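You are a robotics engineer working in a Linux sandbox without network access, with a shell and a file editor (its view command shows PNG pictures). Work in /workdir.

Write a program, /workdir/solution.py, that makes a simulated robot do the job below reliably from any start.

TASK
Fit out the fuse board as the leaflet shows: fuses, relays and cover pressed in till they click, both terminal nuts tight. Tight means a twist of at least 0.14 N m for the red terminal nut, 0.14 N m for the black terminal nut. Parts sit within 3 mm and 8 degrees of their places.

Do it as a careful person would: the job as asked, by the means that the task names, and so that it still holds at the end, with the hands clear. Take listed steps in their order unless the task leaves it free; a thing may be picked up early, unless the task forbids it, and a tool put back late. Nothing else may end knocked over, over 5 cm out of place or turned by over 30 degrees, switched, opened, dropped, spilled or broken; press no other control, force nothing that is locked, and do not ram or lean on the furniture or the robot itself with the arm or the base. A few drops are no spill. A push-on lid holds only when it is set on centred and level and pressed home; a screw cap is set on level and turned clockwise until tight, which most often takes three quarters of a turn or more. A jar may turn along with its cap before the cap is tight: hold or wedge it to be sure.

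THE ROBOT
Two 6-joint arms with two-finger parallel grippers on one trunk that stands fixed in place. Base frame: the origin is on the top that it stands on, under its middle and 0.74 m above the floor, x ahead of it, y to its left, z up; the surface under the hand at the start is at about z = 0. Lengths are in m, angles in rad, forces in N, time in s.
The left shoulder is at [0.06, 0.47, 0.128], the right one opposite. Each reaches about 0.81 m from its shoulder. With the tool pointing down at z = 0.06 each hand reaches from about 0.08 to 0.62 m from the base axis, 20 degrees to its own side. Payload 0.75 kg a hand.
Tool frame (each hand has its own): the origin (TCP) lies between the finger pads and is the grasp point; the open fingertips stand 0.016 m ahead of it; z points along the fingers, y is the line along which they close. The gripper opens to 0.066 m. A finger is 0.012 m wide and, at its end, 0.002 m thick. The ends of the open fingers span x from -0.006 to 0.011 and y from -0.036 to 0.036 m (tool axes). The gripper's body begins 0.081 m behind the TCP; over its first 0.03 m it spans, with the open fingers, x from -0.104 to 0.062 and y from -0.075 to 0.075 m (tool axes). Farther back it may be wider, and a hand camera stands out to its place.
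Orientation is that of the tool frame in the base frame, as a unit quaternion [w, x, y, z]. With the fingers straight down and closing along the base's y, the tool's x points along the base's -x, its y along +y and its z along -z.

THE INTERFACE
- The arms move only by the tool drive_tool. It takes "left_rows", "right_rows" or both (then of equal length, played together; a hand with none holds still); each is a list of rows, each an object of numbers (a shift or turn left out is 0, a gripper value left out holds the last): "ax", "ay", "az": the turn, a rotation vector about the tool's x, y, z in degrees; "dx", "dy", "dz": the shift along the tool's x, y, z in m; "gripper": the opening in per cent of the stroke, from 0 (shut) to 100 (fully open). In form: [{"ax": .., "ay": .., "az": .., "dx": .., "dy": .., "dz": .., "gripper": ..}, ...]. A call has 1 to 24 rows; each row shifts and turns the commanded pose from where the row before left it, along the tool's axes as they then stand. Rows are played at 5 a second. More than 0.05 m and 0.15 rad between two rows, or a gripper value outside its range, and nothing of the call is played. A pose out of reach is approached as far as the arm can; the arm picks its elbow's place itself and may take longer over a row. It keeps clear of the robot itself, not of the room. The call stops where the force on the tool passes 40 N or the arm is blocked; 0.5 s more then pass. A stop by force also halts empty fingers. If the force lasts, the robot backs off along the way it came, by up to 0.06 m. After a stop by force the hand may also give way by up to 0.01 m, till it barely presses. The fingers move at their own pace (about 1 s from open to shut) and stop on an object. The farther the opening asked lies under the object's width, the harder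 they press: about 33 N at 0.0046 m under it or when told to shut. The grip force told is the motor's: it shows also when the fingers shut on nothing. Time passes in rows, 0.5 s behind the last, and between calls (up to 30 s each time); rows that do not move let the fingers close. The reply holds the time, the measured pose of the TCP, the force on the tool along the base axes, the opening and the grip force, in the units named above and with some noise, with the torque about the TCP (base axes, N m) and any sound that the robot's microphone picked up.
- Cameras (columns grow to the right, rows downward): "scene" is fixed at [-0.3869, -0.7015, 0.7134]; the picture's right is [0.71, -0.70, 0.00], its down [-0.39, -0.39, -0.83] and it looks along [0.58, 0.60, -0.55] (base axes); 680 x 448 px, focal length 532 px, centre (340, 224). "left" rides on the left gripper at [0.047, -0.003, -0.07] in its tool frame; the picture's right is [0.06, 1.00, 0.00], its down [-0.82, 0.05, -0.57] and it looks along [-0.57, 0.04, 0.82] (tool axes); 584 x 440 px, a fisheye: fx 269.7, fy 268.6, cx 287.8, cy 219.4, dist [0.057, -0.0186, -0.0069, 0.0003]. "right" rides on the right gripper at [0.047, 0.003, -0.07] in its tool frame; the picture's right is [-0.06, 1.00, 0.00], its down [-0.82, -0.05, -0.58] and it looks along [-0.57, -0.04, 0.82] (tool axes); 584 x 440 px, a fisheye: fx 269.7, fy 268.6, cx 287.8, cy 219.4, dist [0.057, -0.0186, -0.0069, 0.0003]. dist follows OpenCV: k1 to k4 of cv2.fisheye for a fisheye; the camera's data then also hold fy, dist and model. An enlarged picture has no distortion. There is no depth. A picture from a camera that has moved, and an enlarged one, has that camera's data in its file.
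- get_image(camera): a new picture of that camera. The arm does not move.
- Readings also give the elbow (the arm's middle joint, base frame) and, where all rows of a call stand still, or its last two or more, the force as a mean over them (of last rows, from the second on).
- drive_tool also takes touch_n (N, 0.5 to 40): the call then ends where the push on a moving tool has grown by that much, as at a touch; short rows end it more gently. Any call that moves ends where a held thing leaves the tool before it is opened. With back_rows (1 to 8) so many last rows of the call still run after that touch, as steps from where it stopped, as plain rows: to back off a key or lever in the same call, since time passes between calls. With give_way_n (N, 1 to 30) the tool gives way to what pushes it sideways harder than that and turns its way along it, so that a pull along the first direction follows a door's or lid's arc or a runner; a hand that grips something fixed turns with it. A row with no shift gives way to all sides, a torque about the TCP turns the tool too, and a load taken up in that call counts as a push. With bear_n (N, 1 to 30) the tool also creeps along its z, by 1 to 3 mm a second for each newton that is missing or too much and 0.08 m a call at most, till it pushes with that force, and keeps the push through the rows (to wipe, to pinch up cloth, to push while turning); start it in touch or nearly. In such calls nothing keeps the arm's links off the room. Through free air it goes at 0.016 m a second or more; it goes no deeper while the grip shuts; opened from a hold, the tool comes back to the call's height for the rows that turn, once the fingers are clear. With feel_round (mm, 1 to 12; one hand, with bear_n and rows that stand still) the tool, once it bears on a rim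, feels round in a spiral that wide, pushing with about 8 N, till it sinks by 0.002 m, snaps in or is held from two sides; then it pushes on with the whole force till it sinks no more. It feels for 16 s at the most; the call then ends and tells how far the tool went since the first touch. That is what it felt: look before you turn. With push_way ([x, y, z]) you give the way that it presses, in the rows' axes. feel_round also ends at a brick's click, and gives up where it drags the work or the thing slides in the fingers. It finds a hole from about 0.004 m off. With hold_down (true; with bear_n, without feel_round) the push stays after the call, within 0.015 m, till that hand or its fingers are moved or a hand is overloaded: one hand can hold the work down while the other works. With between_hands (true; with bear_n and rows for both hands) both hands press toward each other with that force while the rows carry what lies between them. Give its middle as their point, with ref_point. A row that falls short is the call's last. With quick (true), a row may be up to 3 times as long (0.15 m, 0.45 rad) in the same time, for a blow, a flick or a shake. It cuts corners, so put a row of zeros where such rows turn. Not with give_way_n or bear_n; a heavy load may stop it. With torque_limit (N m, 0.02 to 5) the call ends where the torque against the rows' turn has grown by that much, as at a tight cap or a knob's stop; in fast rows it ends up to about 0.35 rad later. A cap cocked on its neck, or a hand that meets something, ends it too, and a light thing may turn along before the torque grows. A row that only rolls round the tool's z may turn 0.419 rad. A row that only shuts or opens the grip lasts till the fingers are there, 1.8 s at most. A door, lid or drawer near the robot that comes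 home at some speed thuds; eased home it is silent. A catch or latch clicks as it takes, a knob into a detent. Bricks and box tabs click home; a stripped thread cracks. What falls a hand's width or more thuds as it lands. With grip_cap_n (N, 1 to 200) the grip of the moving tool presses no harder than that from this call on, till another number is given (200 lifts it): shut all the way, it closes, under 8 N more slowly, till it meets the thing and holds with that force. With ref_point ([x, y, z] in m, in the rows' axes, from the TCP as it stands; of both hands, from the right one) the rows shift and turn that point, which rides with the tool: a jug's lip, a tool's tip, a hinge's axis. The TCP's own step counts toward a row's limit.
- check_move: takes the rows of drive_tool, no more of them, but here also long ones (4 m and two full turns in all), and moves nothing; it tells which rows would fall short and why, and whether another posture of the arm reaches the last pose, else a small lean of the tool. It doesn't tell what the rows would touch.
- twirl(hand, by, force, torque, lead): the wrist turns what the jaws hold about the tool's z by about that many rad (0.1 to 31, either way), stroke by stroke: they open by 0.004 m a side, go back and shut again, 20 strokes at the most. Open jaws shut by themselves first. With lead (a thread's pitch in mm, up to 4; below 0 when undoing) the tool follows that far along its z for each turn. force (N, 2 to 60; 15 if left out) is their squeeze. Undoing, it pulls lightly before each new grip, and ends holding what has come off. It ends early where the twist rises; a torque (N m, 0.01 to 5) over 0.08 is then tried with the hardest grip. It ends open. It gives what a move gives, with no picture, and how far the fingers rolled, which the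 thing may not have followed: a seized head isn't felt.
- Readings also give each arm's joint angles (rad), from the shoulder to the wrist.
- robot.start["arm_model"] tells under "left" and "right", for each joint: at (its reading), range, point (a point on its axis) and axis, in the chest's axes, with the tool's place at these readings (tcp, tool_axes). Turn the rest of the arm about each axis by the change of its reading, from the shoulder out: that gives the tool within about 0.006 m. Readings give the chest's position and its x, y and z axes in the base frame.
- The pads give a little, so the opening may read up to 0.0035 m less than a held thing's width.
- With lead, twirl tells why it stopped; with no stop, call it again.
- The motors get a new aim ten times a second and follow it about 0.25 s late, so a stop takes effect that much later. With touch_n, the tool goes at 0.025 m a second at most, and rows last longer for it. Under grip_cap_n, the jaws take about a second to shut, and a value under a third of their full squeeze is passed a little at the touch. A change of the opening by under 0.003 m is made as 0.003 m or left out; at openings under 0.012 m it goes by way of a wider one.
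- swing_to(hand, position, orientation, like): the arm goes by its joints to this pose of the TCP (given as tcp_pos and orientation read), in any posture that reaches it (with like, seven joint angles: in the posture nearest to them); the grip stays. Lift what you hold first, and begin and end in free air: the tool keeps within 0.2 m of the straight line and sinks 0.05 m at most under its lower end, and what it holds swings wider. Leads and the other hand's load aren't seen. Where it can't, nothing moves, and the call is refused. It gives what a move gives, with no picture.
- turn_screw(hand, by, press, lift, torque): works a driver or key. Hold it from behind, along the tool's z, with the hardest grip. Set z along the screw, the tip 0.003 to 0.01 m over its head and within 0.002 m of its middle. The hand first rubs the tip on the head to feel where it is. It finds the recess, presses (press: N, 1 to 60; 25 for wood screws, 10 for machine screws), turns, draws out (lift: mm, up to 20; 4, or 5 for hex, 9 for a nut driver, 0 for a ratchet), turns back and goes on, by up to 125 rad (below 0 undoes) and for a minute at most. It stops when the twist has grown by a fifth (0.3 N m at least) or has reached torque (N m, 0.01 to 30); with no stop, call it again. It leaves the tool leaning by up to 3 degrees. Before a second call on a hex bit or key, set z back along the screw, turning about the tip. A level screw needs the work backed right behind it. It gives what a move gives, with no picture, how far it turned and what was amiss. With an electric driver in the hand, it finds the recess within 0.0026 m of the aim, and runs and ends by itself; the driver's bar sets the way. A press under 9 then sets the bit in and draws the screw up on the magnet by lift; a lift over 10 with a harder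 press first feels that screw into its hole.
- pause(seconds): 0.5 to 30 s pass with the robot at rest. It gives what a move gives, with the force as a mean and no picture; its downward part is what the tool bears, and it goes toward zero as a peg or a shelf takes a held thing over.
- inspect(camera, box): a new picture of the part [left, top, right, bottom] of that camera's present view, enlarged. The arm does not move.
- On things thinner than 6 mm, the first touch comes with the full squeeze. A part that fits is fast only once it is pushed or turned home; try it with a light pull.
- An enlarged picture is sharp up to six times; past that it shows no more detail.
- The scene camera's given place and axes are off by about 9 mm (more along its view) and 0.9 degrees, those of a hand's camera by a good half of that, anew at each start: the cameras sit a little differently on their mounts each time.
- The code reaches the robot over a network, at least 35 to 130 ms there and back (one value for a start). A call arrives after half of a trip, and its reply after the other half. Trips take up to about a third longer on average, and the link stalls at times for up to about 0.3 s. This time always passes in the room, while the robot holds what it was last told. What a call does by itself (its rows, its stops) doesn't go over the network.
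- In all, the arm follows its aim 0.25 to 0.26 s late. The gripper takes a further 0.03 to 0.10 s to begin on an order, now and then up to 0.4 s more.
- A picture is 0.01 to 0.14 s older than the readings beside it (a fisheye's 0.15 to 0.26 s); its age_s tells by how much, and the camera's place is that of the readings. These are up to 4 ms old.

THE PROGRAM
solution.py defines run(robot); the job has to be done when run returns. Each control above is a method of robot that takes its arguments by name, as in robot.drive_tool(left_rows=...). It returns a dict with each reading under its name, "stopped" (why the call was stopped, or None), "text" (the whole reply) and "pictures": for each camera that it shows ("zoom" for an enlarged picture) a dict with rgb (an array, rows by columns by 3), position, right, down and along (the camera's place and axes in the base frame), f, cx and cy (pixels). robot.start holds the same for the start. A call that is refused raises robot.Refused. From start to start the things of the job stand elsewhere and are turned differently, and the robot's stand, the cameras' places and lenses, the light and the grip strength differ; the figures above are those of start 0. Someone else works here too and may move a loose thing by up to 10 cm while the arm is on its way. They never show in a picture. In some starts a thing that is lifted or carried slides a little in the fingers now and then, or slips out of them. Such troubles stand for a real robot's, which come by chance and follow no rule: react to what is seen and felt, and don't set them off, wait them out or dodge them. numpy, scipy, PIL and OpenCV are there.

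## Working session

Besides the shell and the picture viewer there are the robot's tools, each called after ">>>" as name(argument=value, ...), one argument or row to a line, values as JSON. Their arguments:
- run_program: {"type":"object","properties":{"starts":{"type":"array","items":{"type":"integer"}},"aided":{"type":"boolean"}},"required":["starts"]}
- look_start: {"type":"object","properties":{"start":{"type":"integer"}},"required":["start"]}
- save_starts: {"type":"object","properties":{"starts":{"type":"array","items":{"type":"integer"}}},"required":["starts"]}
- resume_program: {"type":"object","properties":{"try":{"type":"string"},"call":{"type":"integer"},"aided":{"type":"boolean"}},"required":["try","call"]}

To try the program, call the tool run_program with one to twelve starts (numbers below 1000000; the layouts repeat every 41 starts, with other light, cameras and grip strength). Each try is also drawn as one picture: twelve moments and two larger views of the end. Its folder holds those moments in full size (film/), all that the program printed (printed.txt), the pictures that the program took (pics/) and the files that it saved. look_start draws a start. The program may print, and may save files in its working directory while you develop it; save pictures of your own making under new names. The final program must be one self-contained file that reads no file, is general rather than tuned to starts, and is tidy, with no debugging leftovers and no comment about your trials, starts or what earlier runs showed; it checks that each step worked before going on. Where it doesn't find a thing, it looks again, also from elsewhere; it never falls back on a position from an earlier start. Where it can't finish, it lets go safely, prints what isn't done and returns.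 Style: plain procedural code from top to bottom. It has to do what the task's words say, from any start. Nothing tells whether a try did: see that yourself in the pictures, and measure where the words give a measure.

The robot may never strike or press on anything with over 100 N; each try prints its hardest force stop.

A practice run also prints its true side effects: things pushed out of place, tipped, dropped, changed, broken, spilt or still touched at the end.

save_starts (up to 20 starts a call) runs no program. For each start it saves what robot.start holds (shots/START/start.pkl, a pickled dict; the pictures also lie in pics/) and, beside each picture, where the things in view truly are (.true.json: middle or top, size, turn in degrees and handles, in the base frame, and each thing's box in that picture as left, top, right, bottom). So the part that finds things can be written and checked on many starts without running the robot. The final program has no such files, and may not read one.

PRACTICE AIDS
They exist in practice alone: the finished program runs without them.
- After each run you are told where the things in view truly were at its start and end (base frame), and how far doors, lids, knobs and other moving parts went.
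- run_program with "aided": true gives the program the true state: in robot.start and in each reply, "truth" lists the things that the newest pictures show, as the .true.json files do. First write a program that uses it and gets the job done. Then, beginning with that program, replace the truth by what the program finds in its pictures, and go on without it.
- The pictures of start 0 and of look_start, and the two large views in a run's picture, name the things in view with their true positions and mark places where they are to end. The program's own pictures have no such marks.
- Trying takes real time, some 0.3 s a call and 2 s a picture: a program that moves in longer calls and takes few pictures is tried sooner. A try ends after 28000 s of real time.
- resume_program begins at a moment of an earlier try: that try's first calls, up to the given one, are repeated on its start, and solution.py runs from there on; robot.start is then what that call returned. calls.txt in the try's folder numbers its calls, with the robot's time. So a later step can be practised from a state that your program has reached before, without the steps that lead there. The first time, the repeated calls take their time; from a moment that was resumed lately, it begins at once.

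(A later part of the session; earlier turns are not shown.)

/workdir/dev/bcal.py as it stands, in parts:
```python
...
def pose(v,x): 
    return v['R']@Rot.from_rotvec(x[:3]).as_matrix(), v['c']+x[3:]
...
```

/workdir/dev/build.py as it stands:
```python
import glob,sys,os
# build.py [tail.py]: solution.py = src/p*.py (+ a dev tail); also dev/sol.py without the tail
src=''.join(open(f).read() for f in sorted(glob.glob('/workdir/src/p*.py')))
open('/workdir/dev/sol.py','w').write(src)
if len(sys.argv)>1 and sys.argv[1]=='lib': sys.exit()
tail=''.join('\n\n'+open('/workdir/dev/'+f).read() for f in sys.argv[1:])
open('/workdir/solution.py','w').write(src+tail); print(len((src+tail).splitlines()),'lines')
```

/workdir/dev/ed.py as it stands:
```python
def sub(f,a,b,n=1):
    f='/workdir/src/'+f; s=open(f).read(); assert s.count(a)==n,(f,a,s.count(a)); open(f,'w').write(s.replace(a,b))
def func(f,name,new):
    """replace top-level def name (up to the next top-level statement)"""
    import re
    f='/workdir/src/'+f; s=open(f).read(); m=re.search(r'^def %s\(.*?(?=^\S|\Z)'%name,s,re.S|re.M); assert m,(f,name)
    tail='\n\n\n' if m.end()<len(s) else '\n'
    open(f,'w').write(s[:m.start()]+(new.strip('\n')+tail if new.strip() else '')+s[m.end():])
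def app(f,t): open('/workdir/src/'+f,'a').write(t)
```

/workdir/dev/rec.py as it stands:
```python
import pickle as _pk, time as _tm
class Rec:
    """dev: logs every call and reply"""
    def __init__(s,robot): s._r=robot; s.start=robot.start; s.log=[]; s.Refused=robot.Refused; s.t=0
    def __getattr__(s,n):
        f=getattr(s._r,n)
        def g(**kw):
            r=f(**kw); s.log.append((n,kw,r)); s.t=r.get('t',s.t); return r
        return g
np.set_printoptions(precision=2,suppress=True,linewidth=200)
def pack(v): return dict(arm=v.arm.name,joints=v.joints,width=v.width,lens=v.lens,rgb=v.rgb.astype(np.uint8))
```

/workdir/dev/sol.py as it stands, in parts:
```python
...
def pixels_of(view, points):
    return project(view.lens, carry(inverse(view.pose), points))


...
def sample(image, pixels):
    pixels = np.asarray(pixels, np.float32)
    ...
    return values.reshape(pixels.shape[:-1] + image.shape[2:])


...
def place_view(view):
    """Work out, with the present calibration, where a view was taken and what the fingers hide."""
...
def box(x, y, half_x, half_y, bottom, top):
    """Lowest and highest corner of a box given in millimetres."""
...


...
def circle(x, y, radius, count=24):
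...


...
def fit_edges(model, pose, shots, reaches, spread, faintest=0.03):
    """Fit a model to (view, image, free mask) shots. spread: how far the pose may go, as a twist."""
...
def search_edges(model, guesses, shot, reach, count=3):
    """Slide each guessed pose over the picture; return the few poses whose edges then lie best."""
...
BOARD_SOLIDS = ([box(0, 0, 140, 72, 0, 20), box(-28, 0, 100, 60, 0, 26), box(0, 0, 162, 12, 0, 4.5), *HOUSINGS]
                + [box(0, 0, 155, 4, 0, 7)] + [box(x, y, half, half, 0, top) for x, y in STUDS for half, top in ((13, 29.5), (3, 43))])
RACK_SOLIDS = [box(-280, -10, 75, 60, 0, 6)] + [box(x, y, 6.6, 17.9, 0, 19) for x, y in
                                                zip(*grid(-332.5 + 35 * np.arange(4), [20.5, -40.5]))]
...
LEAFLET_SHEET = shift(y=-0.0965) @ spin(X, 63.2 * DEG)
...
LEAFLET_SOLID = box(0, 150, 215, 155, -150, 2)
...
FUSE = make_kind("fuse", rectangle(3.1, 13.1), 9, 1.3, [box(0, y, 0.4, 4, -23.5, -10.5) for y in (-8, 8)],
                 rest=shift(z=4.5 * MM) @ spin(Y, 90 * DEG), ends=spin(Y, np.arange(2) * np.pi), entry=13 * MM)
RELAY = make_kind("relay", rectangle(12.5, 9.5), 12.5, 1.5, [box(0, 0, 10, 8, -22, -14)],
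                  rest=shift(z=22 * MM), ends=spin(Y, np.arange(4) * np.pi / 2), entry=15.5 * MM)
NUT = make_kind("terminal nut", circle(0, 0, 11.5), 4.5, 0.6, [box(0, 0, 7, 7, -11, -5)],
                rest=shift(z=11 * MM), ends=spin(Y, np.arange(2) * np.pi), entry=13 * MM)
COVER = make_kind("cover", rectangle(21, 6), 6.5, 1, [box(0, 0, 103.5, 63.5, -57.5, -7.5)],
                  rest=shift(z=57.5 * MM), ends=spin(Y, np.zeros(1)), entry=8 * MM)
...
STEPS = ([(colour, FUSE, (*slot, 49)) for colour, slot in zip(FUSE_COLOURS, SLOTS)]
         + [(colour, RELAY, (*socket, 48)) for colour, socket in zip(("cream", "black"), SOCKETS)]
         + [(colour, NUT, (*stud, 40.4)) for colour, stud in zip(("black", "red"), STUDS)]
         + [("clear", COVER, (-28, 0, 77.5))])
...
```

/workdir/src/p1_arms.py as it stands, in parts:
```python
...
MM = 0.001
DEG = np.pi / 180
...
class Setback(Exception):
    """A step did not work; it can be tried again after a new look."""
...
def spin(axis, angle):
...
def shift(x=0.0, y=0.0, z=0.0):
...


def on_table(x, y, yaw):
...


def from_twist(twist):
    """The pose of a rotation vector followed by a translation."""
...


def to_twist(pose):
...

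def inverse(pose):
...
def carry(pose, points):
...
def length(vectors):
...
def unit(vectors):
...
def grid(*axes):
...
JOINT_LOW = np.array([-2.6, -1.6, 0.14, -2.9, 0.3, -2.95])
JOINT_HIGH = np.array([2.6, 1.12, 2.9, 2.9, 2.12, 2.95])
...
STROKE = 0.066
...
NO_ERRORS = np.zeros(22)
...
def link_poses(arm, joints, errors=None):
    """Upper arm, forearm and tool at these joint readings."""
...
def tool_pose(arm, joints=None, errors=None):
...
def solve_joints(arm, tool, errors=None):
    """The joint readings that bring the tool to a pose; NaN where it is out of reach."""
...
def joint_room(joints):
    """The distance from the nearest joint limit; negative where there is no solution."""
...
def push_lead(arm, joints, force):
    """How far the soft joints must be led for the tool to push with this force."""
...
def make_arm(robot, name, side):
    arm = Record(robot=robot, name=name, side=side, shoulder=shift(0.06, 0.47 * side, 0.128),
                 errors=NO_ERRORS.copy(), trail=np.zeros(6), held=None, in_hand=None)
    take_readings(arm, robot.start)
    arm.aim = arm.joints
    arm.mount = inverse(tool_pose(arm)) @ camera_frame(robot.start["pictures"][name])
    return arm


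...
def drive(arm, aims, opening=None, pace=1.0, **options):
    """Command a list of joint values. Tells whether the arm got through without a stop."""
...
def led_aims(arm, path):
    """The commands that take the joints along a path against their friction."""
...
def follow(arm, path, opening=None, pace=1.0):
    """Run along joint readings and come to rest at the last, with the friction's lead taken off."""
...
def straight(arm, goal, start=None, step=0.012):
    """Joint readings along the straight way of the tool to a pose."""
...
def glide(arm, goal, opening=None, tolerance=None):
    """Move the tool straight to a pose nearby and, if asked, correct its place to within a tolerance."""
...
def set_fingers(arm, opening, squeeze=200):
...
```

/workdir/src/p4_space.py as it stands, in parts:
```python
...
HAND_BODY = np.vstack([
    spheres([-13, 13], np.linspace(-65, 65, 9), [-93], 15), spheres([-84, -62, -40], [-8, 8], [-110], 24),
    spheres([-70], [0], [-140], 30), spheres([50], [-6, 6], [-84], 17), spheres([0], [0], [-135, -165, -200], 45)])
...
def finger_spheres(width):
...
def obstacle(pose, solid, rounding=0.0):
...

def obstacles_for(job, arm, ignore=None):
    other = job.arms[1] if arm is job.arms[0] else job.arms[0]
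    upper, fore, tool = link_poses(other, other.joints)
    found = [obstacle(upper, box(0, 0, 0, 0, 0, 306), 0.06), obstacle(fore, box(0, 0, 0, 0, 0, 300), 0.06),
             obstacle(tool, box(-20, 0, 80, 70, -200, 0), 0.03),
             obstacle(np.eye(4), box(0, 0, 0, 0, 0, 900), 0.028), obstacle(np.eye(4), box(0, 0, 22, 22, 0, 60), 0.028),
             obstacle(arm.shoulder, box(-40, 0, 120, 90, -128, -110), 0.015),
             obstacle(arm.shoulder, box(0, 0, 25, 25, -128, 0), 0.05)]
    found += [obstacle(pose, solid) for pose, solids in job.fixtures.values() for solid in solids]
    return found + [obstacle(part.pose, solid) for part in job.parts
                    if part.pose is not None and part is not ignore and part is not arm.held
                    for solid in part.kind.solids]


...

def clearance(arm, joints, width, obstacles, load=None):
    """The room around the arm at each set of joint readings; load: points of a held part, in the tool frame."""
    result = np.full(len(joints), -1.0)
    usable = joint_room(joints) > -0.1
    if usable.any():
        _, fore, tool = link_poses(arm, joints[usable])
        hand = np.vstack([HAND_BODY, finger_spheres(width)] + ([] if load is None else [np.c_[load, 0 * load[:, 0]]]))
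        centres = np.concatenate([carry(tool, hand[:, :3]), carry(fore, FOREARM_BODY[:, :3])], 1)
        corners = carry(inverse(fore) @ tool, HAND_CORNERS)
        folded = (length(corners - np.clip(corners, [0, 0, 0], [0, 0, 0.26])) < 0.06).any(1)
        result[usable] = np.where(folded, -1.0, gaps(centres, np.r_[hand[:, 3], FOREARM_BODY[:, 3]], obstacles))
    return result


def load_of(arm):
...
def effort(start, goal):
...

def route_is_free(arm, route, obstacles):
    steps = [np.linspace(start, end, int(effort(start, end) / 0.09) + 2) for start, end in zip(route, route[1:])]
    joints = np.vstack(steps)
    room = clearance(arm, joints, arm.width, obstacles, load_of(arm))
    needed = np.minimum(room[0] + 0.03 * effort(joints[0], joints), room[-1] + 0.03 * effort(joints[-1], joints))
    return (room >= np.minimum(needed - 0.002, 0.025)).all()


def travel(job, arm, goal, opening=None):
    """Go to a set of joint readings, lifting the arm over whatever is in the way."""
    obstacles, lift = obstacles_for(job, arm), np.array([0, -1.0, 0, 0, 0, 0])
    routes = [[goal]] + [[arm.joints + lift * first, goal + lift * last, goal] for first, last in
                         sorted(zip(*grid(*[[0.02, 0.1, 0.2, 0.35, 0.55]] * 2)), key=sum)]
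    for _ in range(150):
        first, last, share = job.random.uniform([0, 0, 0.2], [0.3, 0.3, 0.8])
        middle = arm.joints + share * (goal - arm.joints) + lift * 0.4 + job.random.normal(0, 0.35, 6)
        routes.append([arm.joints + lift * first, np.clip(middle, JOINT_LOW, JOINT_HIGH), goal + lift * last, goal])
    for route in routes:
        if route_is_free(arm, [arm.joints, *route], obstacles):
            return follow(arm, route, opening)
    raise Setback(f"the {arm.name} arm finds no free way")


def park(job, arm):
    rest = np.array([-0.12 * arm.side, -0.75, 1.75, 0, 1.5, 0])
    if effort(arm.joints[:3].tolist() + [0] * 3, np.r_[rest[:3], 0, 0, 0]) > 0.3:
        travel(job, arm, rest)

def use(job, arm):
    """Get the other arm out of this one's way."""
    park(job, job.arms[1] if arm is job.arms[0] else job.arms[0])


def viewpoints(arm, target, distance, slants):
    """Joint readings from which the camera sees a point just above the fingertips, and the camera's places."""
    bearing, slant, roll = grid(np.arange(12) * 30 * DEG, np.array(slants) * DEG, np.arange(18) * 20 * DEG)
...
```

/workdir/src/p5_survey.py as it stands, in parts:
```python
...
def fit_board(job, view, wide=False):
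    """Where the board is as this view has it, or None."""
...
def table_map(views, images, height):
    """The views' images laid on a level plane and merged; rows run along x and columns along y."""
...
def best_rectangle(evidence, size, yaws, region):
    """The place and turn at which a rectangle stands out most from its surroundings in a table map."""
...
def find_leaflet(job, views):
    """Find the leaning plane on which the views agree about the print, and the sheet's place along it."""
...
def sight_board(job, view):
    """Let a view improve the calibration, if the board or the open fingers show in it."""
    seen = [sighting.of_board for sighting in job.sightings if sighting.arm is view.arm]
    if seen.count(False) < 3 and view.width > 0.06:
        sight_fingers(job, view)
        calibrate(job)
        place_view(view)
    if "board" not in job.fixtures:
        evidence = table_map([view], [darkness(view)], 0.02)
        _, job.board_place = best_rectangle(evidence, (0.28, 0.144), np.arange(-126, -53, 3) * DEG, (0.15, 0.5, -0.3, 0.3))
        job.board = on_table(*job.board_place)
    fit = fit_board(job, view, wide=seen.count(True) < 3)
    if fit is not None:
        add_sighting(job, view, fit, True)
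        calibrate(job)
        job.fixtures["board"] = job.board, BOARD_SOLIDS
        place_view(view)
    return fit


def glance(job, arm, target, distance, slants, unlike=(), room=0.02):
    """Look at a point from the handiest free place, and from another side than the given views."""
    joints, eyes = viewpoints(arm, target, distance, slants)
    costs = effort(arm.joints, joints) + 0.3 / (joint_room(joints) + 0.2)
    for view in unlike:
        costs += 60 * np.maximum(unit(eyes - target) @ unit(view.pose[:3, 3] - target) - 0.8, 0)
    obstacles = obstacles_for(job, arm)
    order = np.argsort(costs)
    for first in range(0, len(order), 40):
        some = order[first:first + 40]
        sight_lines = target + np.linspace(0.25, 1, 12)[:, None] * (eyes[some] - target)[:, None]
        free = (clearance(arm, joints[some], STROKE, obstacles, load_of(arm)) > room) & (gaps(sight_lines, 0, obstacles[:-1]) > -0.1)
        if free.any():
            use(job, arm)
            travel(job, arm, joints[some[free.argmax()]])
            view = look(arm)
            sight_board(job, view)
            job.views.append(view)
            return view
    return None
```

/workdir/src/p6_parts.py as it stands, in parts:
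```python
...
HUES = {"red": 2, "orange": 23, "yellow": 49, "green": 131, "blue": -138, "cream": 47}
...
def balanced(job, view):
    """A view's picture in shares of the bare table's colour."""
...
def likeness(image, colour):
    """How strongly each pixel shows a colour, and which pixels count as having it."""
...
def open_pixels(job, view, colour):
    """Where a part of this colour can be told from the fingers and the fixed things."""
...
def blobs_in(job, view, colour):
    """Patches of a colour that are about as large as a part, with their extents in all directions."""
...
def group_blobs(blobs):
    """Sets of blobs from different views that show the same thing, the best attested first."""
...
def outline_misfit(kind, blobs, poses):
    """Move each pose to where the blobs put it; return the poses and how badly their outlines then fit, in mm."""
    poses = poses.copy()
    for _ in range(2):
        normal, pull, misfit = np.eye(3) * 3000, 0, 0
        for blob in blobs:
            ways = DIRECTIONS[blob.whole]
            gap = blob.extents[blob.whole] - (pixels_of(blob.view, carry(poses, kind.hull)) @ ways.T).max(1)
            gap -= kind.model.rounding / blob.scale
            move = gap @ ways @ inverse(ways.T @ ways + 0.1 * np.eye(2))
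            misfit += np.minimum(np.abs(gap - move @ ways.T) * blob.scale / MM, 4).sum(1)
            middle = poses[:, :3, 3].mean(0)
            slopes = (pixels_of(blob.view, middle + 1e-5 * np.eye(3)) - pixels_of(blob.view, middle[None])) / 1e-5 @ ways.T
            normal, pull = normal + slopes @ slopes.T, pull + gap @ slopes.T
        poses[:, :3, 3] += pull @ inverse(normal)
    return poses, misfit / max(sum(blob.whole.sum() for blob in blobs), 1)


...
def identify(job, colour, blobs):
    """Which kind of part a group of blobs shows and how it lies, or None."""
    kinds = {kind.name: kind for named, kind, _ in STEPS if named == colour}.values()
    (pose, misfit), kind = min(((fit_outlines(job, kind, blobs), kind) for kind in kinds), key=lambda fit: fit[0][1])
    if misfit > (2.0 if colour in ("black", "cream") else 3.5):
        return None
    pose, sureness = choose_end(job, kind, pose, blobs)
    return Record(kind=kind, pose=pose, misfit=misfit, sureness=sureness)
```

```bash
cd /workdir && python3 - <<'E'
import sys; sys.path.insert(0,'dev')
from ed import *
sub('p6_parts.py','''            misfit += np.minimum(np.abs(gap - move @ ways.T) * blob.scale / MM, 4).sum(1)
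''','''            misfit += np.minimum(np.abs(gap - move @ ways.T), 5).sum(1)
''')
sub('p6_parts.py','''    return poses, misfit / max(sum(blob.whole.sum() for blob in blobs), 1)''',
'''    return poses, misfit / max(sum(blob.whole.sum() * MM / blob.scale for blob in blobs), 1)''')
sub('p5_survey.py','job.fixtures["board"] = job.board, BOARD_SOLIDS','job.fixtures["board"] = job.board, BOARD_SOLIDS + RACK_SOLIDS')
func('p4_space.py','gaps','''
def gaps(centres, radii, obstacles, floor=0.0):
    """The least distance of each set of spheres from the table and the obstacles, up to 4 cm."""
    points, sizes = centres.reshape(-1, 3), np.broadcast_to(radii, centres.shape[:-1]).ravel()
    gap = np.minimum(points[:, 2] - sizes - floor, 0.04)
    low, high = points.min(0) - sizes.max(), points.max(0) + sizes.max()
    x, y, z = np.ascontiguousarray(points.T)
    for thing in obstacles:
        if (thing.middle + thing.reach < low).any() or (thing.middle - thing.reach > high).any():
            continue
        near = np.flatnonzero(z - sizes < thing.middle[2] + thing.reach[2])
        near = near[(np.abs(x[near] - thing.middle[0]) < thing.reach[0] + sizes[near])
                    & (np.abs(y[near] - thing.middle[1]) < thing.reach[1] + sizes[near])]
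        beyond = np.abs(carry(thing.inward, points[near])) - thing.half
        distance = length(np.maximum(beyond, 0)) + np.minimum(beyond.max(1), 0)
        gap[near] = np.minimum(gap[near], distance - thing.rounding - sizes[near])
    return gap.reshape(centres.shape[:-1]).min(-1)
''')
func('p4_space.py','route_is_free','''
def route_is_free(arm, route, obstacles, margin):
    """Whether a route keeps a margin from everything, but for its ends, where the margin grows."""
    joints = np.vstack([np.linspace(start, end, int(effort(start, end) / 0.09) + 2) for start, end in zip(route, route[1:])])
    room = clearance(arm, joints, arm.width, obstacles, load_of(arm))
    needed = np.minimum(room[0] + margin * effort(joints[0], joints), room[-1] + margin * effort(joints[-1], joints))
    return (room >= np.minimum(needed - 0.002, margin)).all() and room[1:-1].min() > -1


def ways_out(arm, joints):
    """Postures above and behind a posture."""
    tool, ways = tool_pose(arm, joints), np.array([0.03, 0.07, 0.14])
    raised = solve_joints(arm, np.concatenate([shift(z=ways) @ tool, tool @ shift(z=-ways)]))
    lifted = joints - np.outer([0.02, 0.15, 0.35, 0.6], np.eye(6)[1])
    return [way for way in [*raised, *lifted] if joint_room(way) > -0.05]
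''')
func('p4_space.py','travel','''
def travel(job, arm, goal, opening=None):
    """Go to a set of joint readings, lifting the arm over whatever is in the way."""
    obstacles = obstacles_for(job, arm)
    for margin in (0.025, 0.008):
        exits, entries = ([way for way in ways_out(arm, end) if route_is_free(arm, [end, way], obstacles, margin)]
                          for end in (arm.joints, goal))
        routes = sorted(([first, last] for first in exits for last in entries),
                        key=lambda route: effort(np.array([arm.joints, *route]), np.array([*route, goal])).sum())
        for index in job.random.integers(len(routes), size=120) if routes else ():
            first, last = routes[index]
            middle = first + job.random.uniform(0.2, 0.8) * (last - first) + job.random.normal([0, -0.3, 0, 0, 0, 0], 0.35)
            routes.append([first, np.clip(middle, JOINT_LOW, JOINT_HIGH), last])
        for route in [[], *routes]:
            if route_is_free(arm, [arm.joints, *route, goal], obstacles, margin):
                return follow(arm, [*route, goal], opening)
    raise Setback(f"the {arm.name} arm finds no free way")
''')
func('p4_space.py','park','')
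func('p4_space.py','use','''
def use(job, arm):
    """Get the other arm out of this one's way."""
    other = job.arms[1] if arm is job.arms[0] else job.arms[0]
    if effort(other.joints, other.rest) > 0.4:
        travel(job, other, other.rest)
''')
sub('p4_space.py','''    upper, fore, tool = link_poses(other, other.joints)
''','''    upper, fore, tool = link_poses(other, other.rest if planning else other.joints)
''')
sub('p4_space.py','def obstacles_for(job, arm, ignore=None):','''def obstacles_for(job, arm, ignore=None, planning=False):
    """All that an arm must keep clear of. Plans reckon with the other arm at rest."""''')
sub('p1_arms.py','errors=NO_ERRORS.copy(), trail=np.zeros(6), held=None, in_hand=None)','rest=np.array([-0.12 * side, -0.75, 1.75, 0, 1.5, 0]), errors=NO_ERRORS.copy(), trail=np.zeros(6),\n                 held=None, in_hand=None)')
func('p5_survey.py','glance','''
def glance(job, arm, target, distance, slants, unlike=(), room=0.02):
    """Look at a point from the handiest free place, and from another side than the given views. None if there is none."""
    joints, eyes = viewpoints(arm, target, distance, slants)
    costs = effort(arm.joints, joints) + 0.3 / (joint_room(joints) + 0.2)
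    for view in unlike:
        costs += 60 * np.maximum(unit(eyes - target) @ unit(view.pose[:3, 3] - target) - 0.75, 0)
    obstacles, order = obstacles_for(job, arm, planning=True), np.argsort(costs)
    for first in range(0, len(order), 40):
        some = order[first:first + 40]
        sight_lines = target + np.linspace(0.03 / distance, 1, 14)[:, None] * (eyes[some] - target)[:, None]
        free = clearance(arm, joints[some], STROKE, obstacles, load_of(arm)) > room
        free &= (gaps(sight_lines, 0, obstacles) > 0.004) | (gaps(target[None, None], 0, obstacles, -1) < -0.012)
        if free.any():
            use(job, arm)
            travel(job, arm, joints[some[free.argmax()]], None if arm.held else STROKE)
            view = look(arm)
            sight_board(job, view)
            view.balanced, view.blobs = balanced(job, view), {}
            return view
    return None


def survey(job):
    """Calibrate both arms on the board and find the leaflet. Returns the views taken."""
    job.fixtures = {"leaflet": (on_table(0.47, 0, -90 * DEG) @ LEAFLET_SHEET, [LEAFLET_SOLID * [2.5, 1, 1]]),
                    "unseen": (np.eye(4), [box(300, 0, 400, 700, 0, 70)])}
    views = []
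    for arm in job.arms:
        own = []
        for _ in range(9):
            seen = sum(sighting.of_board and sighting.arm is arm for sighting in job.sightings)
            if seen >= 4:
                break
            target = job.board[:3, 3] + [0, 0, 0.03] if seen else np.r_[job.random.normal([0.3, -0.03], 0.02 * len(own)), 0]
            view = glance(job, arm, target, 0.23 if seen else 0.35, [10, 25, 40] if seen else [5, 15], own[-3:])
            own += [view] if view else []
        if seen < 2:
            raise Setback(f"the {arm.name} hand's camera does not find the board")
        views += own + [glance(job, arm, np.array([0.56, 0.08 * arm.side, 0.08]), 0.36, [35, 50])]
    views = [view for view in views if view]
    for view in views:
        place_view(view)
    find_leaflet(job, views)
    return views
''')
app('p6_parts.py','''

def cached_blobs(job, view, colour):
    if colour not in view.blobs:
        view.blobs[colour] = blobs_in(job, view, colour)
    return view.blobs[colour]


def points_at(blob, part):
    return part.pose is not None and length(np.cross(blob.ray, part.pose[:3, 3] - blob.spot)) < 0.014


def in_plain_sight(job, view, part):
    eye, middle = view.pose[:3, 3], part.pose[:3, 3]
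    pixels = pixels_of(view, carry(part.pose, part.kind.hull))
    return length(eye - middle) < 0.25 and sample(open_pixels(job, view, part.colour), pixels).mean() > 0.6


def update_parts(job, views):
    """Bring the places of the loose parts up to date with some views. A part that has gone loses its place."""
    for colour in [*HUES, "black"]:
        parts = [part for part in job.parts if part.colour == colour]
        loose = [part for part in parts if not part.fitted]
        blobs = [blob for view in views for blob in cached_blobs(job, view, colour)] if loose else []
        blobs = [blob for blob in blobs if not any(part.fitted and points_at(blob, part) for part in parts)]
        finds = [find for find in (identify(job, colour, group) for group in group_blobs(blobs)) if find]
        for part in loose:
            if part.pose is not None:
                same = [find for find in finds if length(find.pose[:3, 3] - part.pose[:3, 3]) < 0.018]
                finds = [find for find in finds if not any(find is other for other in same)]
                if same and same[0].scale < max(part.scale, 0.9 * MM):
                    part.pose = None
                    finds.append(Record(**{**vars(same[0]), "misfit": 0}))
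                elif not same and in_plain_sight(job, views[-1], part) and not any(
                        points_at(blob, part) for blob in cached_blobs(job, views[-1], colour)):
                    part.pose = None
        for find in sorted(finds, key=lambda find: find.misfit):
            for part in loose:
                if part.pose is None and part.kind is find.kind:
                    part.pose, part.sureness, part.scale, part.views = find.pose, find.sureness, find.scale, views
                    break
    if not job.parts[-1].fitted:
        find_cover(job, job.parts[-1], views)


def find_cover(job, cover, views):
    """Find the clear cover by its tint, and measure it by its edges."""
    tints = [np.clip(8 * (1 - view.balanced[..., 0] / np.maximum(view.balanced[..., 2], 0.05)), -0.5, 1)
             * (view.balanced[..., 1] > 0.45) for view in views]
    if cover.pose is None:
        score, place = best_rectangle(table_map(views, tints, 0.03), (0.207, 0.127), np.arange(0, 180, 4) * DEG, (0, 0.65, -0.6, 0.6))
        if score > 0.5:
            cover.pose = on_table(*place) @ COVER.rest


def search(job, wanted, views, centre=None):
    """Look over the table, the least seen places first, until the wanted parts have been found."""
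    spots = np.stack(grid(np.arange(-0.04, 0.62, 0.03), np.arange(-0.52, 0.6, 0.03), [0.01]), -1)
    worth = (gaps(spots[:, None], 0, obstacles_for(job, job.arms[0], planning=True)) > 0).astype(float)
    if centre is not None:
        worth *= 1 + 20 * (length(spots - centre) < 0.12)
    nearness = np.exp(-(length(spots[:, None] - spots) / 0.11) ** 2)
    views = list(views)
    for _ in range(26):
        if views:
            update_parts(job, views)
        if all(part.pose is not None for part in wanted):
            return
        seen = sum((sample(view.free, pixels_of(view, spots)) * (length(spots - view.pose[:3, 3]) < 0.5) for view in views), 0)
        target = spots[(nearness @ (worth * 0.45 ** seen) * (worth > 0)).argmax()]
        worth *= 1 - 0.7 * np.exp(-(length(spots - target) / 0.06) ** 2)
        near = [view for view in views if length(view.target - target) < 0.1]
        view = look_at(job, target, 0.32, [10, 25], near, 0.03)
        views += [view] if view else []


def look_at(job, target, distance, slants, unlike, room, arm=None):
    """Glance at a point with the given or else the nearer arm, or with the other if that one cannot."""
    for arm in sorted(job.arms, key=lambda other: (other is not arm, -other.side * (target[1] + 0.04))):
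        view = glance(job, arm, target, distance, slants, unlike, room)
        if view:
            return view
    return None


def examine(job, part):
    """Look closely at a part from different sides until it is clear how it lies."""
    views, target = [], part.pose[:3, 3]
    for _ in range(5):
        view = look_at(job, target, 0.26 if part.kind is COVER else 0.16, [12, 27, 42], views[-2:], 0.01, views[0].arm if views else None)
        views += [view] if view else []
        if len(views) > 1:
            update_parts(job, views[-3:])
            if part.pose is None:
                return search(job, [part], views[-2:], target)
            if part.views[-1] is view and part.sureness > 0.05 and length(part.pose[:3, 3] - target) < 0.04:
                return
            target = part.pose[:3, 3]
''')
sub('p6_parts.py','misfit=misfit, sureness=sureness)','misfit=misfit, sureness=sureness, scale=sorted(blob.scale for blob in blobs)[1])')
sub('p5_survey.py','view.balanced, view.blobs = balanced(job, view), {}','view.balanced, view.blobs, view.target = balanced(job, view), {}, target')
open('src/p7_plan.py','w').write('''

# ---------------------------------------------------------------- planning a grip
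# A grip is the tool's pose in the part's frame.

PAD_END = np.array([4.5, 0, 16.3]) * MM
PAD_POINTS = PAD_END + np.stack(grid(np.linspace(-4, 4, 5), [0], -np.arange(1, 22, 2)), -1) * MM
PAD_PLACES = np.stack(grid(np.arange(-6, 6.1, 1.5), [0], np.arange(-10, 12.1, 1)), -1) * MM
APPROACH = 0.035


def grip_turns(across, leans):
    """Turns of the tool: about the part's z, and then leaning (camera upward at positive angles)."""
    across, leans = grid(np.array(across) * DEG, np.array(leans) * DEG)
    return spin(Z, across) @ spin(Y, np.pi + leans)


def fitting_turns(kind):
    """The turns of the tool with which a kind is put on the board, and what each costs."""
    if kind is FUSE:
        leans = np.arange(36, 55, 3)
        return grip_turns([0, 180], leans), np.tile(np.abs(leans - 45) * 0.1, 2)
    across = {RELAY.name: np.arange(0, 360, 90), NUT.name: np.arange(0, 360, 30), COVER.name: [0, 180]}[kind.name]
    leans = np.array([0] if kind is NUT else [-20, -10, 0, 10, 20, 30])
    return grip_turns(across, leans), np.tile(np.abs(leans - 3) * 0.05, len(across))


def any_turns(kind):
    turns = grip_turns(np.arange(0, 360, 30 if kind is NUT else 90), np.arange(-180, 180, 10))
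    return turns, np.zeros(len(turns))


def held_width(kind, grip):
    return 2 * (kind.half[0] if kind is NUT else np.abs(grip[:3, 1]) @ kind.half)


def posture_cost(joints):
    return 0.15 / np.maximum(joint_room(joints), 1e-3)


def best_grip(kind, turn, start, goal, obstacles):
    """Where the pads go best for one turn of the tool: cost, grip and opening."""
    grips = turn @ shift(*(PAD_PLACES - PAD_END).T)
    pads = carry(grips, PAD_POINTS)
    touching = (np.abs(pads) < kind.half - 0.7 * MM).all(2)
    count = touching.sum(1)
    middle = (pads * touching[..., None]).sum(1) / np.maximum(count, 1)[:, None]
    costs = 40 / np.maximum(count, 1) + length(middle[:, :2]) * (0.8 if kind is NUT else 0.3) / MM
    grips, costs, width = grips[count >= 7], costs[count >= 7], held_width(kind, turn)
    best = np.inf, None, None
    for spare, extra in ((0.012, 0), (0.006, 1)):
        closing = np.vstack([finger_spheres(width + gap)[:80] for gap in (0, spare)])
        coming = finger_spheres(width + spare) - [0, 0, 0.012, 0]
        at_start, at_goal = np.vstack([closing, coming]), finger_spheres(width + 0.005)
        room = np.minimum(gaps(carry(start @ grips, at_start[:, :3]), at_start[:, 3], obstacles, -2 * MM),
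                          gaps(carry(goal @ grips, at_goal[:, :3]), at_goal[:, 3], obstacles, -2 * MM) - MM)
        lowest = np.minimum(*(carry(pose @ grips, closing[:, :3])[..., 2].min(1) for pose in (start, goal)))
        total = np.where((room > 0.5 * MM) & (lowest > 1.1 * MM), costs + extra + 0.8 * np.maximum(3 - room / MM, 0), np.inf)
        if len(total) and total.min() < best[0]:
            best = total.min(), grips[total.argmin()], width + spare
    return best


def plan_move(job, part, start, goals, turns, turn_costs):
    """The best arm, grip and goal for taking a part from one pose to one of some others, or None."""
    kind, options = part.kind, []
    for arm in job.arms:
        at_start = solve_joints(arm, start @ turns @ shift(z=-0.012))
        for goal in goals:
            at_goal = solve_joints(arm, goal @ turns @ shift(z=-0.012))
            costs = turn_costs + posture_cost(at_start) + posture_cost(at_goal) + 0.1 * effort(at_start, at_goal)
            costs += 2 * np.maximum((start @ turns)[:, 2, 2] + 0.75, 0) + 2 * np.maximum((goal @ turns)[:, 2, 2] + 0.75, 0)
            usable = (costs < 12) & ((start @ turns)[:, 2, 2] < -0.4) & ((goal @ turns)[:, 2, 2] < -0.4)
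            options += [(costs[index], arm, goal, turns[index]) for index in np.flatnonzero(usable)]
    around = {arm.name: obstacles_for(job, arm, part, planning=True) for arm in job.arms}
    best = Record(cost=np.inf)
    for cost, arm, goal, turn in sorted(options, key=lambda option: option[0]):
        if cost + 1.2 > best.cost:
            break
        obstacles = around[arm.name] + [obstacle(pose, leg) for pose in (start, goal) for leg in kind.solids[1:] if kind is COVER]
        more, grip, opening = best_grip(kind, turn, start, goal, obstacles)
        if cost + more < best.cost:
            pick, place = start @ grip, goal @ grip
            joints = solve_joints(arm, np.array([pick, pick @ shift(z=-APPROACH), shift(z=0.04) @ pick, place, shift(z=0.05) @ place]))
            if joint_room(joints).min() > 0.03 and clearance(arm, joints, opening, obstacles, fingers=False).min() > 0.005:
                best = Record(cost=cost + more, arm=arm, part=part, grip=grip, opening=opening, goal=goal)
    return best if np.isfinite(best.cost) else None


def seats(job, part):
    return job.board @ shift(*np.array(part.seat) * MM) @ spin(Z, np.arange(0, 360, 30 if part.kind is NUT else 180) * DEG)


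def plan_fitting(job, part, start):
    return plan_move(job, part, start, seats(job, part), *fitting_turns(part.kind))


def plan_setting_down(job, part):
    """A move to a free place on the table from which the part can be fitted, or at least be reached by both arms."""
    kind = part.kind
    spots = np.stack(grid(np.arange(0.1, 0.5, 0.025), np.arange(-0.35, 0.45, 0.025), [0.045]), -1)
    radius = length(kind.skin[:, :2]).max() + 0.03
    ring = np.c_[np.vstack([circle(0, 0, radius), circle(0, 0, radius / 2, 8)]), np.full(32, -0.04)]
    room = gaps(spots[:, None] + ring, 0, obstacles_for(job, job.arms[0], part, planning=True), -1)
    spots = spots[room > 0][np.argsort(length(spots[room > 0] - part.pose[:3, 3]))]
    turns, costs = fitting_turns(kind)
    places = []
    for spot in spots:
        for place in shift(*spot[:2]) @ spin(Z, np.arange(0, 360, 30) * DEG) @ kind.rest:
            places.append(place)
    places = np.array(places)
    ease = np.full(len(places), np.inf)
    for arm in job.arms:
        at_seat = np.min([posture_cost(solve_joints(arm, seat @ turns)) for seat in seats(job, part)], 0)
        ease = np.minimum(ease, (posture_cost(solve_joints(arm, places[:, None] @ turns)) + at_seat + costs).min(1))
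    ease += 3 * length(places[:, :3, 3] - part.pose[:3, 3]) + job.random.uniform(0, 0.6, len(places))
    for place in places[np.argsort(ease)[:40]]:
        if plan_fitting(job, part, place):
            plan = plan_move(job, part, part.pose, [place, place @ spin(Z, np.pi)], *any_turns(kind))
            if plan:
                return plan
    return None
''')
sub('p4_space.py','def clearance(arm, joints, width, obstacles, load=None):','def clearance(arm, joints, width, obstacles, load=None, fingers=True):')
sub('p4_space.py','hand = np.vstack([HAND_BODY, finger_spheres(width)] + (','hand = np.vstack([HAND_BODY] + [finger_spheres(width)] * fingers + (')
open('src/p8_hands.py','w').write('''

# ---------------------------------------------------------------- handling a part

def refit(job, view, part, guesses, spread, reach):
    """Measure a part in one view, starting from some guesses at its pose."""
    shot = view, -likeness(balanced(job, view), part.colour)[0], view.free
    fits = [fit_edges(part.kind.model, guess, [shot], [5, 4, 3, 2, 2, 1.5], spread, 0.06)
            for guess in search_edges(part.kind.model, guesses, shot, reach)]
    return max(fits, key=lambda fit: fit.matched * fit.share, default=None)


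def measure_in_hand(job, arm, view):
    """Find how the held part sits between the fingers."""
    tool, closing = tool_pose(arm, view.joints), np.abs(arm.in_hand[1, :3])
    spread = np.r_[0.01 + 0.15 * closing, 0.004 - 0.0035 * closing]
    turns = from_twist(np.outer(np.array([0, -8, 8]) * DEG, np.r_[closing, 0, 0, 0]))
    fit = refit(job, view, arm.held, tool @ arm.in_hand @ turns, spread, 10)
    if fit is None or fit.share < 0.5:
        raise Setback("it is not seen in the fingers")
    arm.in_hand = inverse(tool) @ fit.pose
    return fit


def pick_up(job, plan):
    arm, part = plan.arm, plan.part
    use(job, arm)
    travel(job, arm, solve_joints(arm, part.pose @ plan.grip @ shift(z=-APPROACH)), plan.opening)
    fit = refit(job, look(arm), part, [part.pose], np.r_[[0.04] * 3, [0.003] * 3], 24)
    if fit is None or fit.share < 0.5:
        raise Setback("it is not where it was")
    part.pose = fit.pose
    glide(arm, part.pose @ plan.grip @ shift(z=-0.004))
    glide(arm, part.pose @ plan.grip, tolerance=0.8 * MM)
    grip = inverse(part.pose) @ tool_pose(arm)
    set_fingers(arm, 0)
    if abs(arm.width + MM - held_width(part.kind, plan.grip)) > 3.5 * MM:
        raise Setback("the fingers did not get it")
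    arm.held, arm.in_hand = part, inverse(plan.grip) @ shift(*(plan.grip - grip)[:3, 3] * (1 - np.abs(plan.grip[:3, 1])))
    glide(arm, shift(z=0.04) @ tool_pose(arm))


def let_go(arm):
    arm.held.pose, arm.held = tool_pose(arm) @ arm.in_hand, None
    set_fingers(arm, arm.width + 0.007)
    glide(arm, shift(z=0.04) @ tool_pose(arm))


def set_down(job, plan):
    arm = plan.arm
    travel(job, arm, solve_joints(arm, shift(z=0.025) @ plan.goal @ inverse(arm.in_hand)))
    measure_in_hand(job, arm, look(arm))
    glide(arm, shift(z=0.004) @ plan.goal @ inverse(arm.in_hand))
    glide(arm, shift(z=-0.0005) @ plan.goal @ inverse(arm.in_hand))
    let_go(arm)


def line_up(job, arm, seat):
    """Hold the part just above its seat, as the camera sees both. Returns the seat's pose."""
    kind, on_board = arm.held.kind, inverse(job.board) @ seat
    travel(job, arm, solve_joints(arm, shift(z=kind.entry + 0.022) @ seat @ inverse(arm.in_hand)))
    for height in (0.005, 0.002):
        view = look(arm)
        measure_in_hand(job, arm, view)
        fit = fit_board(job, view)
        if fit is not None:
            seat = fit.pose @ on_board
        glide(arm, shift(z=kind.entry + height) @ seat @ inverse(arm.in_hand), tolerance=None if height > 0.003 else 0.6 * MM)
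    return seat


def height_over(arm, seat):
    return (inverse(seat) @ tool_pose(arm) @ arm.in_hand)[2, 3]


def press(arm, goal, forces):
    """Move to a pose and push down there, with each force in turn, until something clicks."""
    path = straight(arm, goal, step=0.003)
    aims = led_aims(arm, path)
    for force in forces:
        lead = push_lead(arm, path[-1], np.array([0, 0, -force]))
        done = drive(arm, aims + [path[-1] + arm.trail + lead] * 2, pace=0.25)
        aims = []
        if "click" in arm.heard or not done:
            break
    return "click" in arm.heard


def ease_off(arm):
    drive(arm, [arm.joints + arm.trail], pace=0.4)
''')
E
cat > dev/x4.py <<'E'
import os,sys; sys.path.insert(0,'/workdir/dev')
_look=look; _V=[]
def look(arm):
    v=_look(arm); _V.append(dict(pack(v),tag=sys._getframe(1).f_code.co_name,errors=arm.errors.copy(),held=arm.held and arm.held.colour,in_hand=arm.in_hand)); return v
def tw(p): return to_twist(p)*np.repeat([57.3,1000],3)
def run(robot):
    robot=Rec(robot)
    job=Record(arms=[make_arm(robot,'left',1),make_arm(robot,'right',-1)],sightings=[],random=np.random.default_rng(0),board_place=np.zeros(3),leaflet_found=False,
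       parts=[Record(colour=c,kind=k,seat=s,pose=None,fitted=False,scale=1,sureness=0,views=[None]) for c,k,s in STEPS])
    try:
        views=survey(job); print('survey',len(views),robot.t,job.board_place)
        del job.fixtures['unseen']
        search(job,job.parts,views); print('search',len(_V),robot.t)
        for p in job.parts: print(p.colour,p.kind.name,None if p.pose is None else p.pose[:3,3]*1000,p.sureness)
        for part in job.parts[:4]:
          for attempt in range(3):
            examine(job,part); print('exam',part.colour,part.pose[:3,3]*1000,part.sureness,robot.t)
            t0=_tm.time(); plan=plan_fitting(job,part,part.pose); direct=plan is not None
            if not direct: plan=plan_setting_down(job,part)
            print('plan',direct,plan.arm.name,plan.cost,tw(plan.grip),plan.opening,_tm.time()-t0)
            arm=plan.arm; pick_up(job,plan); print('picked',arm.width,tw(arm.in_hand))
            if not direct: set_down(job,plan); continue
            seat=line_up(job,arm,plan.goal); print('lined',tw(arm.in_hand),tw(inverse(seat)@tool_pose(arm)@arm.in_hand),tw(inverse(plan.goal)@seat))
            goal=seat@inverse(arm.in_hand)
            for h in (0.01,0.007,0.003,0):
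                glide(arm,shift(z=h)@goal); print(' down',h,tw(inverse(seat)@tool_pose(arm)@arm.in_hand),arm.force,'click' in arm.heard)
            for f in (6,12,18,24,30):
                c=press(arm,goal,[f]) if f==6 else drive(arm,[solve_joints(arm,goal)+arm.trail+push_lead(arm,arm.joints,np.array([0,0,-f]))]*2,pace=.25) and 'click' in arm.heard
                print(' press',f,tw(inverse(seat)@tool_pose(arm)@arm.in_hand),arm.force,arm.stopped,c)
                if c: print(arm.heard[-200:]); break
            look(arm); ease_off(arm); let_go(arm); part.fitted=True; part.pose=seat; look(arm)
            break
    finally:
        _pk.dump((dict(robot.start),_V),open('views.pkl','wb'))
E
python3 dev/build.py rec.py x4.py
```

```text
1446 lines
```

>>> run_program(
  starts=[2,3],
)

```text
start 2: the program crashed; ended at 0 s after 0 calls; force stops 0; side effects: none; picture: runs/015_start2/film.png
truly, at the start (base frame, m): blue fuse middle [0.428, 0.028, 0.005], turned -107.0 degrees; red fuse middle [0.081, 0.185, 0.005], turned -2.0 degrees; orange fuse middle [0.176, 0.08, 0.005], turned 170.0 degrees; green fuse middle [0.394, 0.171, 0.005], turned 35.0 degrees; yellow fuse middle [0.24, 0.312, 0.007], turned -69.0 degrees; green fuse middle [0.125, -0.007, 0.005], turned -37.0 degrees; yellow fuse middle [0.435, 0.158, 0.005], turned 99.0 degrees; orange fuse middle [0.493, 0.338, 0.005], turned 21.0 degrees; black relay middle [0.18, 0.254, 0.018], turned 135.0 degrees; cream relay middle [0.332, 0.374, 0.018], turned 4.0 degrees; red terminal nut middle [0.154, -0.154, 0.008], turned 97.0 degrees; black terminal nut middle [0.212, -0.12, 0.008], turned 136.0 degrees; fuse cover middle [0.385, -0.37, 0.033], turned -24.0 degrees;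 leaflet middle [0.567, 0.01, 0.133], turned -91.0 degrees
truly, at the end (base frame, m): blue fuse middle [0.428, 0.028, 0.005], turned -107.0 degrees; red fuse middle [0.081, 0.185, 0.005], turned -2.0 degrees; orange fuse middle [0.176, 0.08, 0.005], turned 170.0 degrees; green fuse middle [0.394, 0.171, 0.005], turned 35.0 degrees; yellow fuse middle [0.24, 0.312, 0.007], turned -69.0 degrees; green fuse middle [0.125, -0.007, 0.005], turned -37.0 degrees; yellow fuse middle [0.435, 0.158, 0.005], turned 99.0 degrees; orange fuse middle [0.493, 0.338, 0.005], turned 21.0 degrees; black relay middle [0.18, 0.254, 0.018], turned 135.0 degrees; cream relay middle [0.332, 0.374, 0.018], turned 4.0 degrees; red terminal nut middle [0.154, -0.154, 0.008], turned 97.0 degrees; black terminal nut middle [0.212, -0.12, 0.008], turned 136.0 degrees; fuse cover middle [0.385, -0.37, 0.033], turned -24.0 degrees; leaflet middle [0.567, 0.01, 0.133], turned -91.0 degrees
Traceback (most recent call last):
  File "solution.py", line 1423, in run
    views=survey(job); print('survey',len(views),robot.t,job.board_place)
  File "solution.py", line 891, in survey
    raise Setback(f"the {arm.name} hand's camera does not find the board")
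<run_path>.Setback: the left hand's camera does not find the board

start 3: the program crashed; ended at 0 s after 0 calls; force stops 0; side effects: none; picture: runs/015_start3/film.png
truly, at the start (base frame, m): blue fuse middle [0.134, 0.153, 0.005], turned -48.0 degrees; red fuse middle [0.467, 0.369, 0.005], turned -85.0 degrees; orange fuse middle [0.477, 0.187, 0.005], turned 149.0 degrees; green fuse middle [0.254, 0.377, 0.005], turned -71.0 degrees; yellow fuse middle [0.486, 0.256, 0.005], turned -20.0 degrees; green fuse middle [0.252, 0.023, 0.005], turned -177.0 degrees; yellow fuse middle [0.492, 0.482, 0.005], turned -23.0 degrees; orange fuse middle [0.24, 0.276, 0.005], turned 77.0 degrees; black relay middle [0.355, 0.566, 0.018], turned 106.0 degrees; cream relay middle [0.17, 0.368, 0.018], turned -6.0 degrees; red terminal nut middle [0.446, -0.086, 0.008], turned 75.0 degrees; black terminal nut middle [0.205, 0.143, 0.008], turned 133.0 degrees; fuse cover middle [0.103, -0.266, 0.033], turned 149.0 degrees
truly, at the end (base frame, m): blue fuse middle [0.134, 0.153, 0.005], turned -48.0 degrees; red fuse middle [0.467, 0.369, 0.005], turned -85.0 degrees; orange fuse middle [0.477, 0.187, 0.005], turned 149.0 degrees; green fuse middle [0.254, 0.377, 0.005], turned -71.0 degrees; yellow fuse middle [0.486, 0.256, 0.005], turned -20.0 degrees; green fuse middle [0.252, 0.023, 0.005], turned -177.0 degrees; yellow fuse middle [0.492, 0.482, 0.005], turned -23.0 degrees; orange fuse middle [0.24, 0.276, 0.005], turned 77.0 degrees; black relay middle [0.355, 0.566, 0.018], turned 106.0 degrees; cream relay middle [0.17, 0.368, 0.018], turned -6.0 degrees; red terminal nut middle [0.446, -0.086, 0.008], turned 75.0 degrees; black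 terminal nut middle [0.205, 0.143, 0.008], turned 133.0 degrees; fuse cover middle [0.103, -0.266, 0.033], turned 149.0 degrees
Traceback (most recent call last):
  File "solution.py", line 1423, in run
    views=survey(job); print('survey',len(views),robot.t,job.board_place)
  File "solution.py", line 891, in survey
    raise Setback(f"the {arm.name} hand's camera does not find the board")
<run_path>.Setback: the left hand's camera does not find the board
```

```bash
cd /workdir && sed -i 's/box(300, 0, 400, 700, 0, 70)/box(300, 0, 400, 700, -70, 70)/' src/p5_survey.py && python3 dev/build.py rec.py x4.py
```

```text
1446 lines
```

>>> run_program(
  starts=[2],
)

```text
start 2: the program crashed; ended at 0 s after 0 calls; force stops 0; side effects: none; picture: runs/016_start2/film.png
truly, at the start (base frame, m): blue fuse middle [0.428, 0.028, 0.005], turned -107.0 degrees; red fuse middle [0.081, 0.185, 0.005], turned -2.0 degrees; orange fuse middle [0.176, 0.08, 0.005], turned 170.0 degrees; green fuse middle [0.394, 0.171, 0.005], turned 35.0 degrees; yellow fuse middle [0.24, 0.312, 0.007], turned -69.0 degrees; green fuse middle [0.125, -0.007, 0.005], turned -37.0 degrees; yellow fuse middle [0.435, 0.158, 0.005], turned 99.0 degrees; orange fuse middle [0.493, 0.338, 0.005], turned 21.0 degrees; black relay middle [0.18, 0.254, 0.018], turned 135.0 degrees; cream relay middle [0.332, 0.374, 0.018], turned 4.0 degrees; red terminal nut middle [0.154, -0.154, 0.008], turned 97.0 degrees; black terminal nut middle [0.212, -0.12, 0.008], turned 136.0 degrees; fuse cover middle [0.385, -0.37, 0.033], turned -24.0 degrees; leaflet middle [0.567, 0.01, 0.133], turned -91.0 degrees
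truly, at the end (base frame, m): blue fuse middle [0.428, 0.028, 0.005], turned -107.0 degrees; red fuse middle [0.081, 0.185, 0.005], turned -2.0 degrees; orange fuse middle [0.176, 0.08, 0.005], turned 170.0 degrees; green fuse middle [0.394, 0.171, 0.005], turned 35.0 degrees; yellow fuse middle [0.24, 0.312, 0.007], turned -69.0 degrees; green fuse middle [0.125, -0.007, 0.005], turned -37.0 degrees; yellow fuse middle [0.435, 0.158, 0.005], turned 99.0 degrees; orange fuse middle [0.493, 0.338, 0.005], turned 21.0 degrees; black relay middle [0.18, 0.254, 0.018], turned 135.0 degrees; cream relay middle [0.332, 0.374, 0.018], turned 4.0 degrees; red terminal nut middle [0.154, -0.154, 0.008], turned 97.0 degrees; black terminal nut middle [0.212, -0.12, 0.008], turned 136.0 degrees; fuse cover middle [0.385, -0.37, 0.033], turned -24.0 degrees; leaflet middle [0.567, 0.01, 0.133], turned -91.0 degrees
Traceback (most recent call last):
  File "solution.py", line 1423, in run
    views=survey(job); print('survey',len(views),robot.t,job.board_place)
  File "solution.py", line 888, in survey
    view = glance(job, arm, target, 0.23 if seen else 0.35, [10, 25, 40] if seen else [5, 15], own[-3:])
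  File "solution.py", line 867, in glance
    use(job, arm)
    ~~~^^^^^^^^^^
  File "solution.py", line 686, in use
    travel(job, other, other.rest)
    ~~~~~~^^^^^^^^^^^^^^^^^^^^^^^^
  File "solution.py", line 668, in travel
    exits, entries = ([way for way in ways_out(arm, end) if route_is_free(arm, [end, way], obstacles, margin)]
    ^^^^^^^^^^^^^^
  File "solution.py", line 668, in <genexpr>
    exits, entries = ([way for way in ways_out(arm, end) if route_is_free(arm, [end, way], obstacles, margin)]
                                                            ~~~~~~~~~~~~~^^^^^^^^^^^^^^^^^^^^^^^^^^^^^^^^^^^^
  File "solution.py", line 653, in route_is_free
    return (room >= np.minimum(needed - 0.002, margin)).all() and room[1:-1].min() > -1
                                                                  ~~~~~~~~~~~~~~^^
ValueError: zero-size array to reduction operation minimum which has no identity
```

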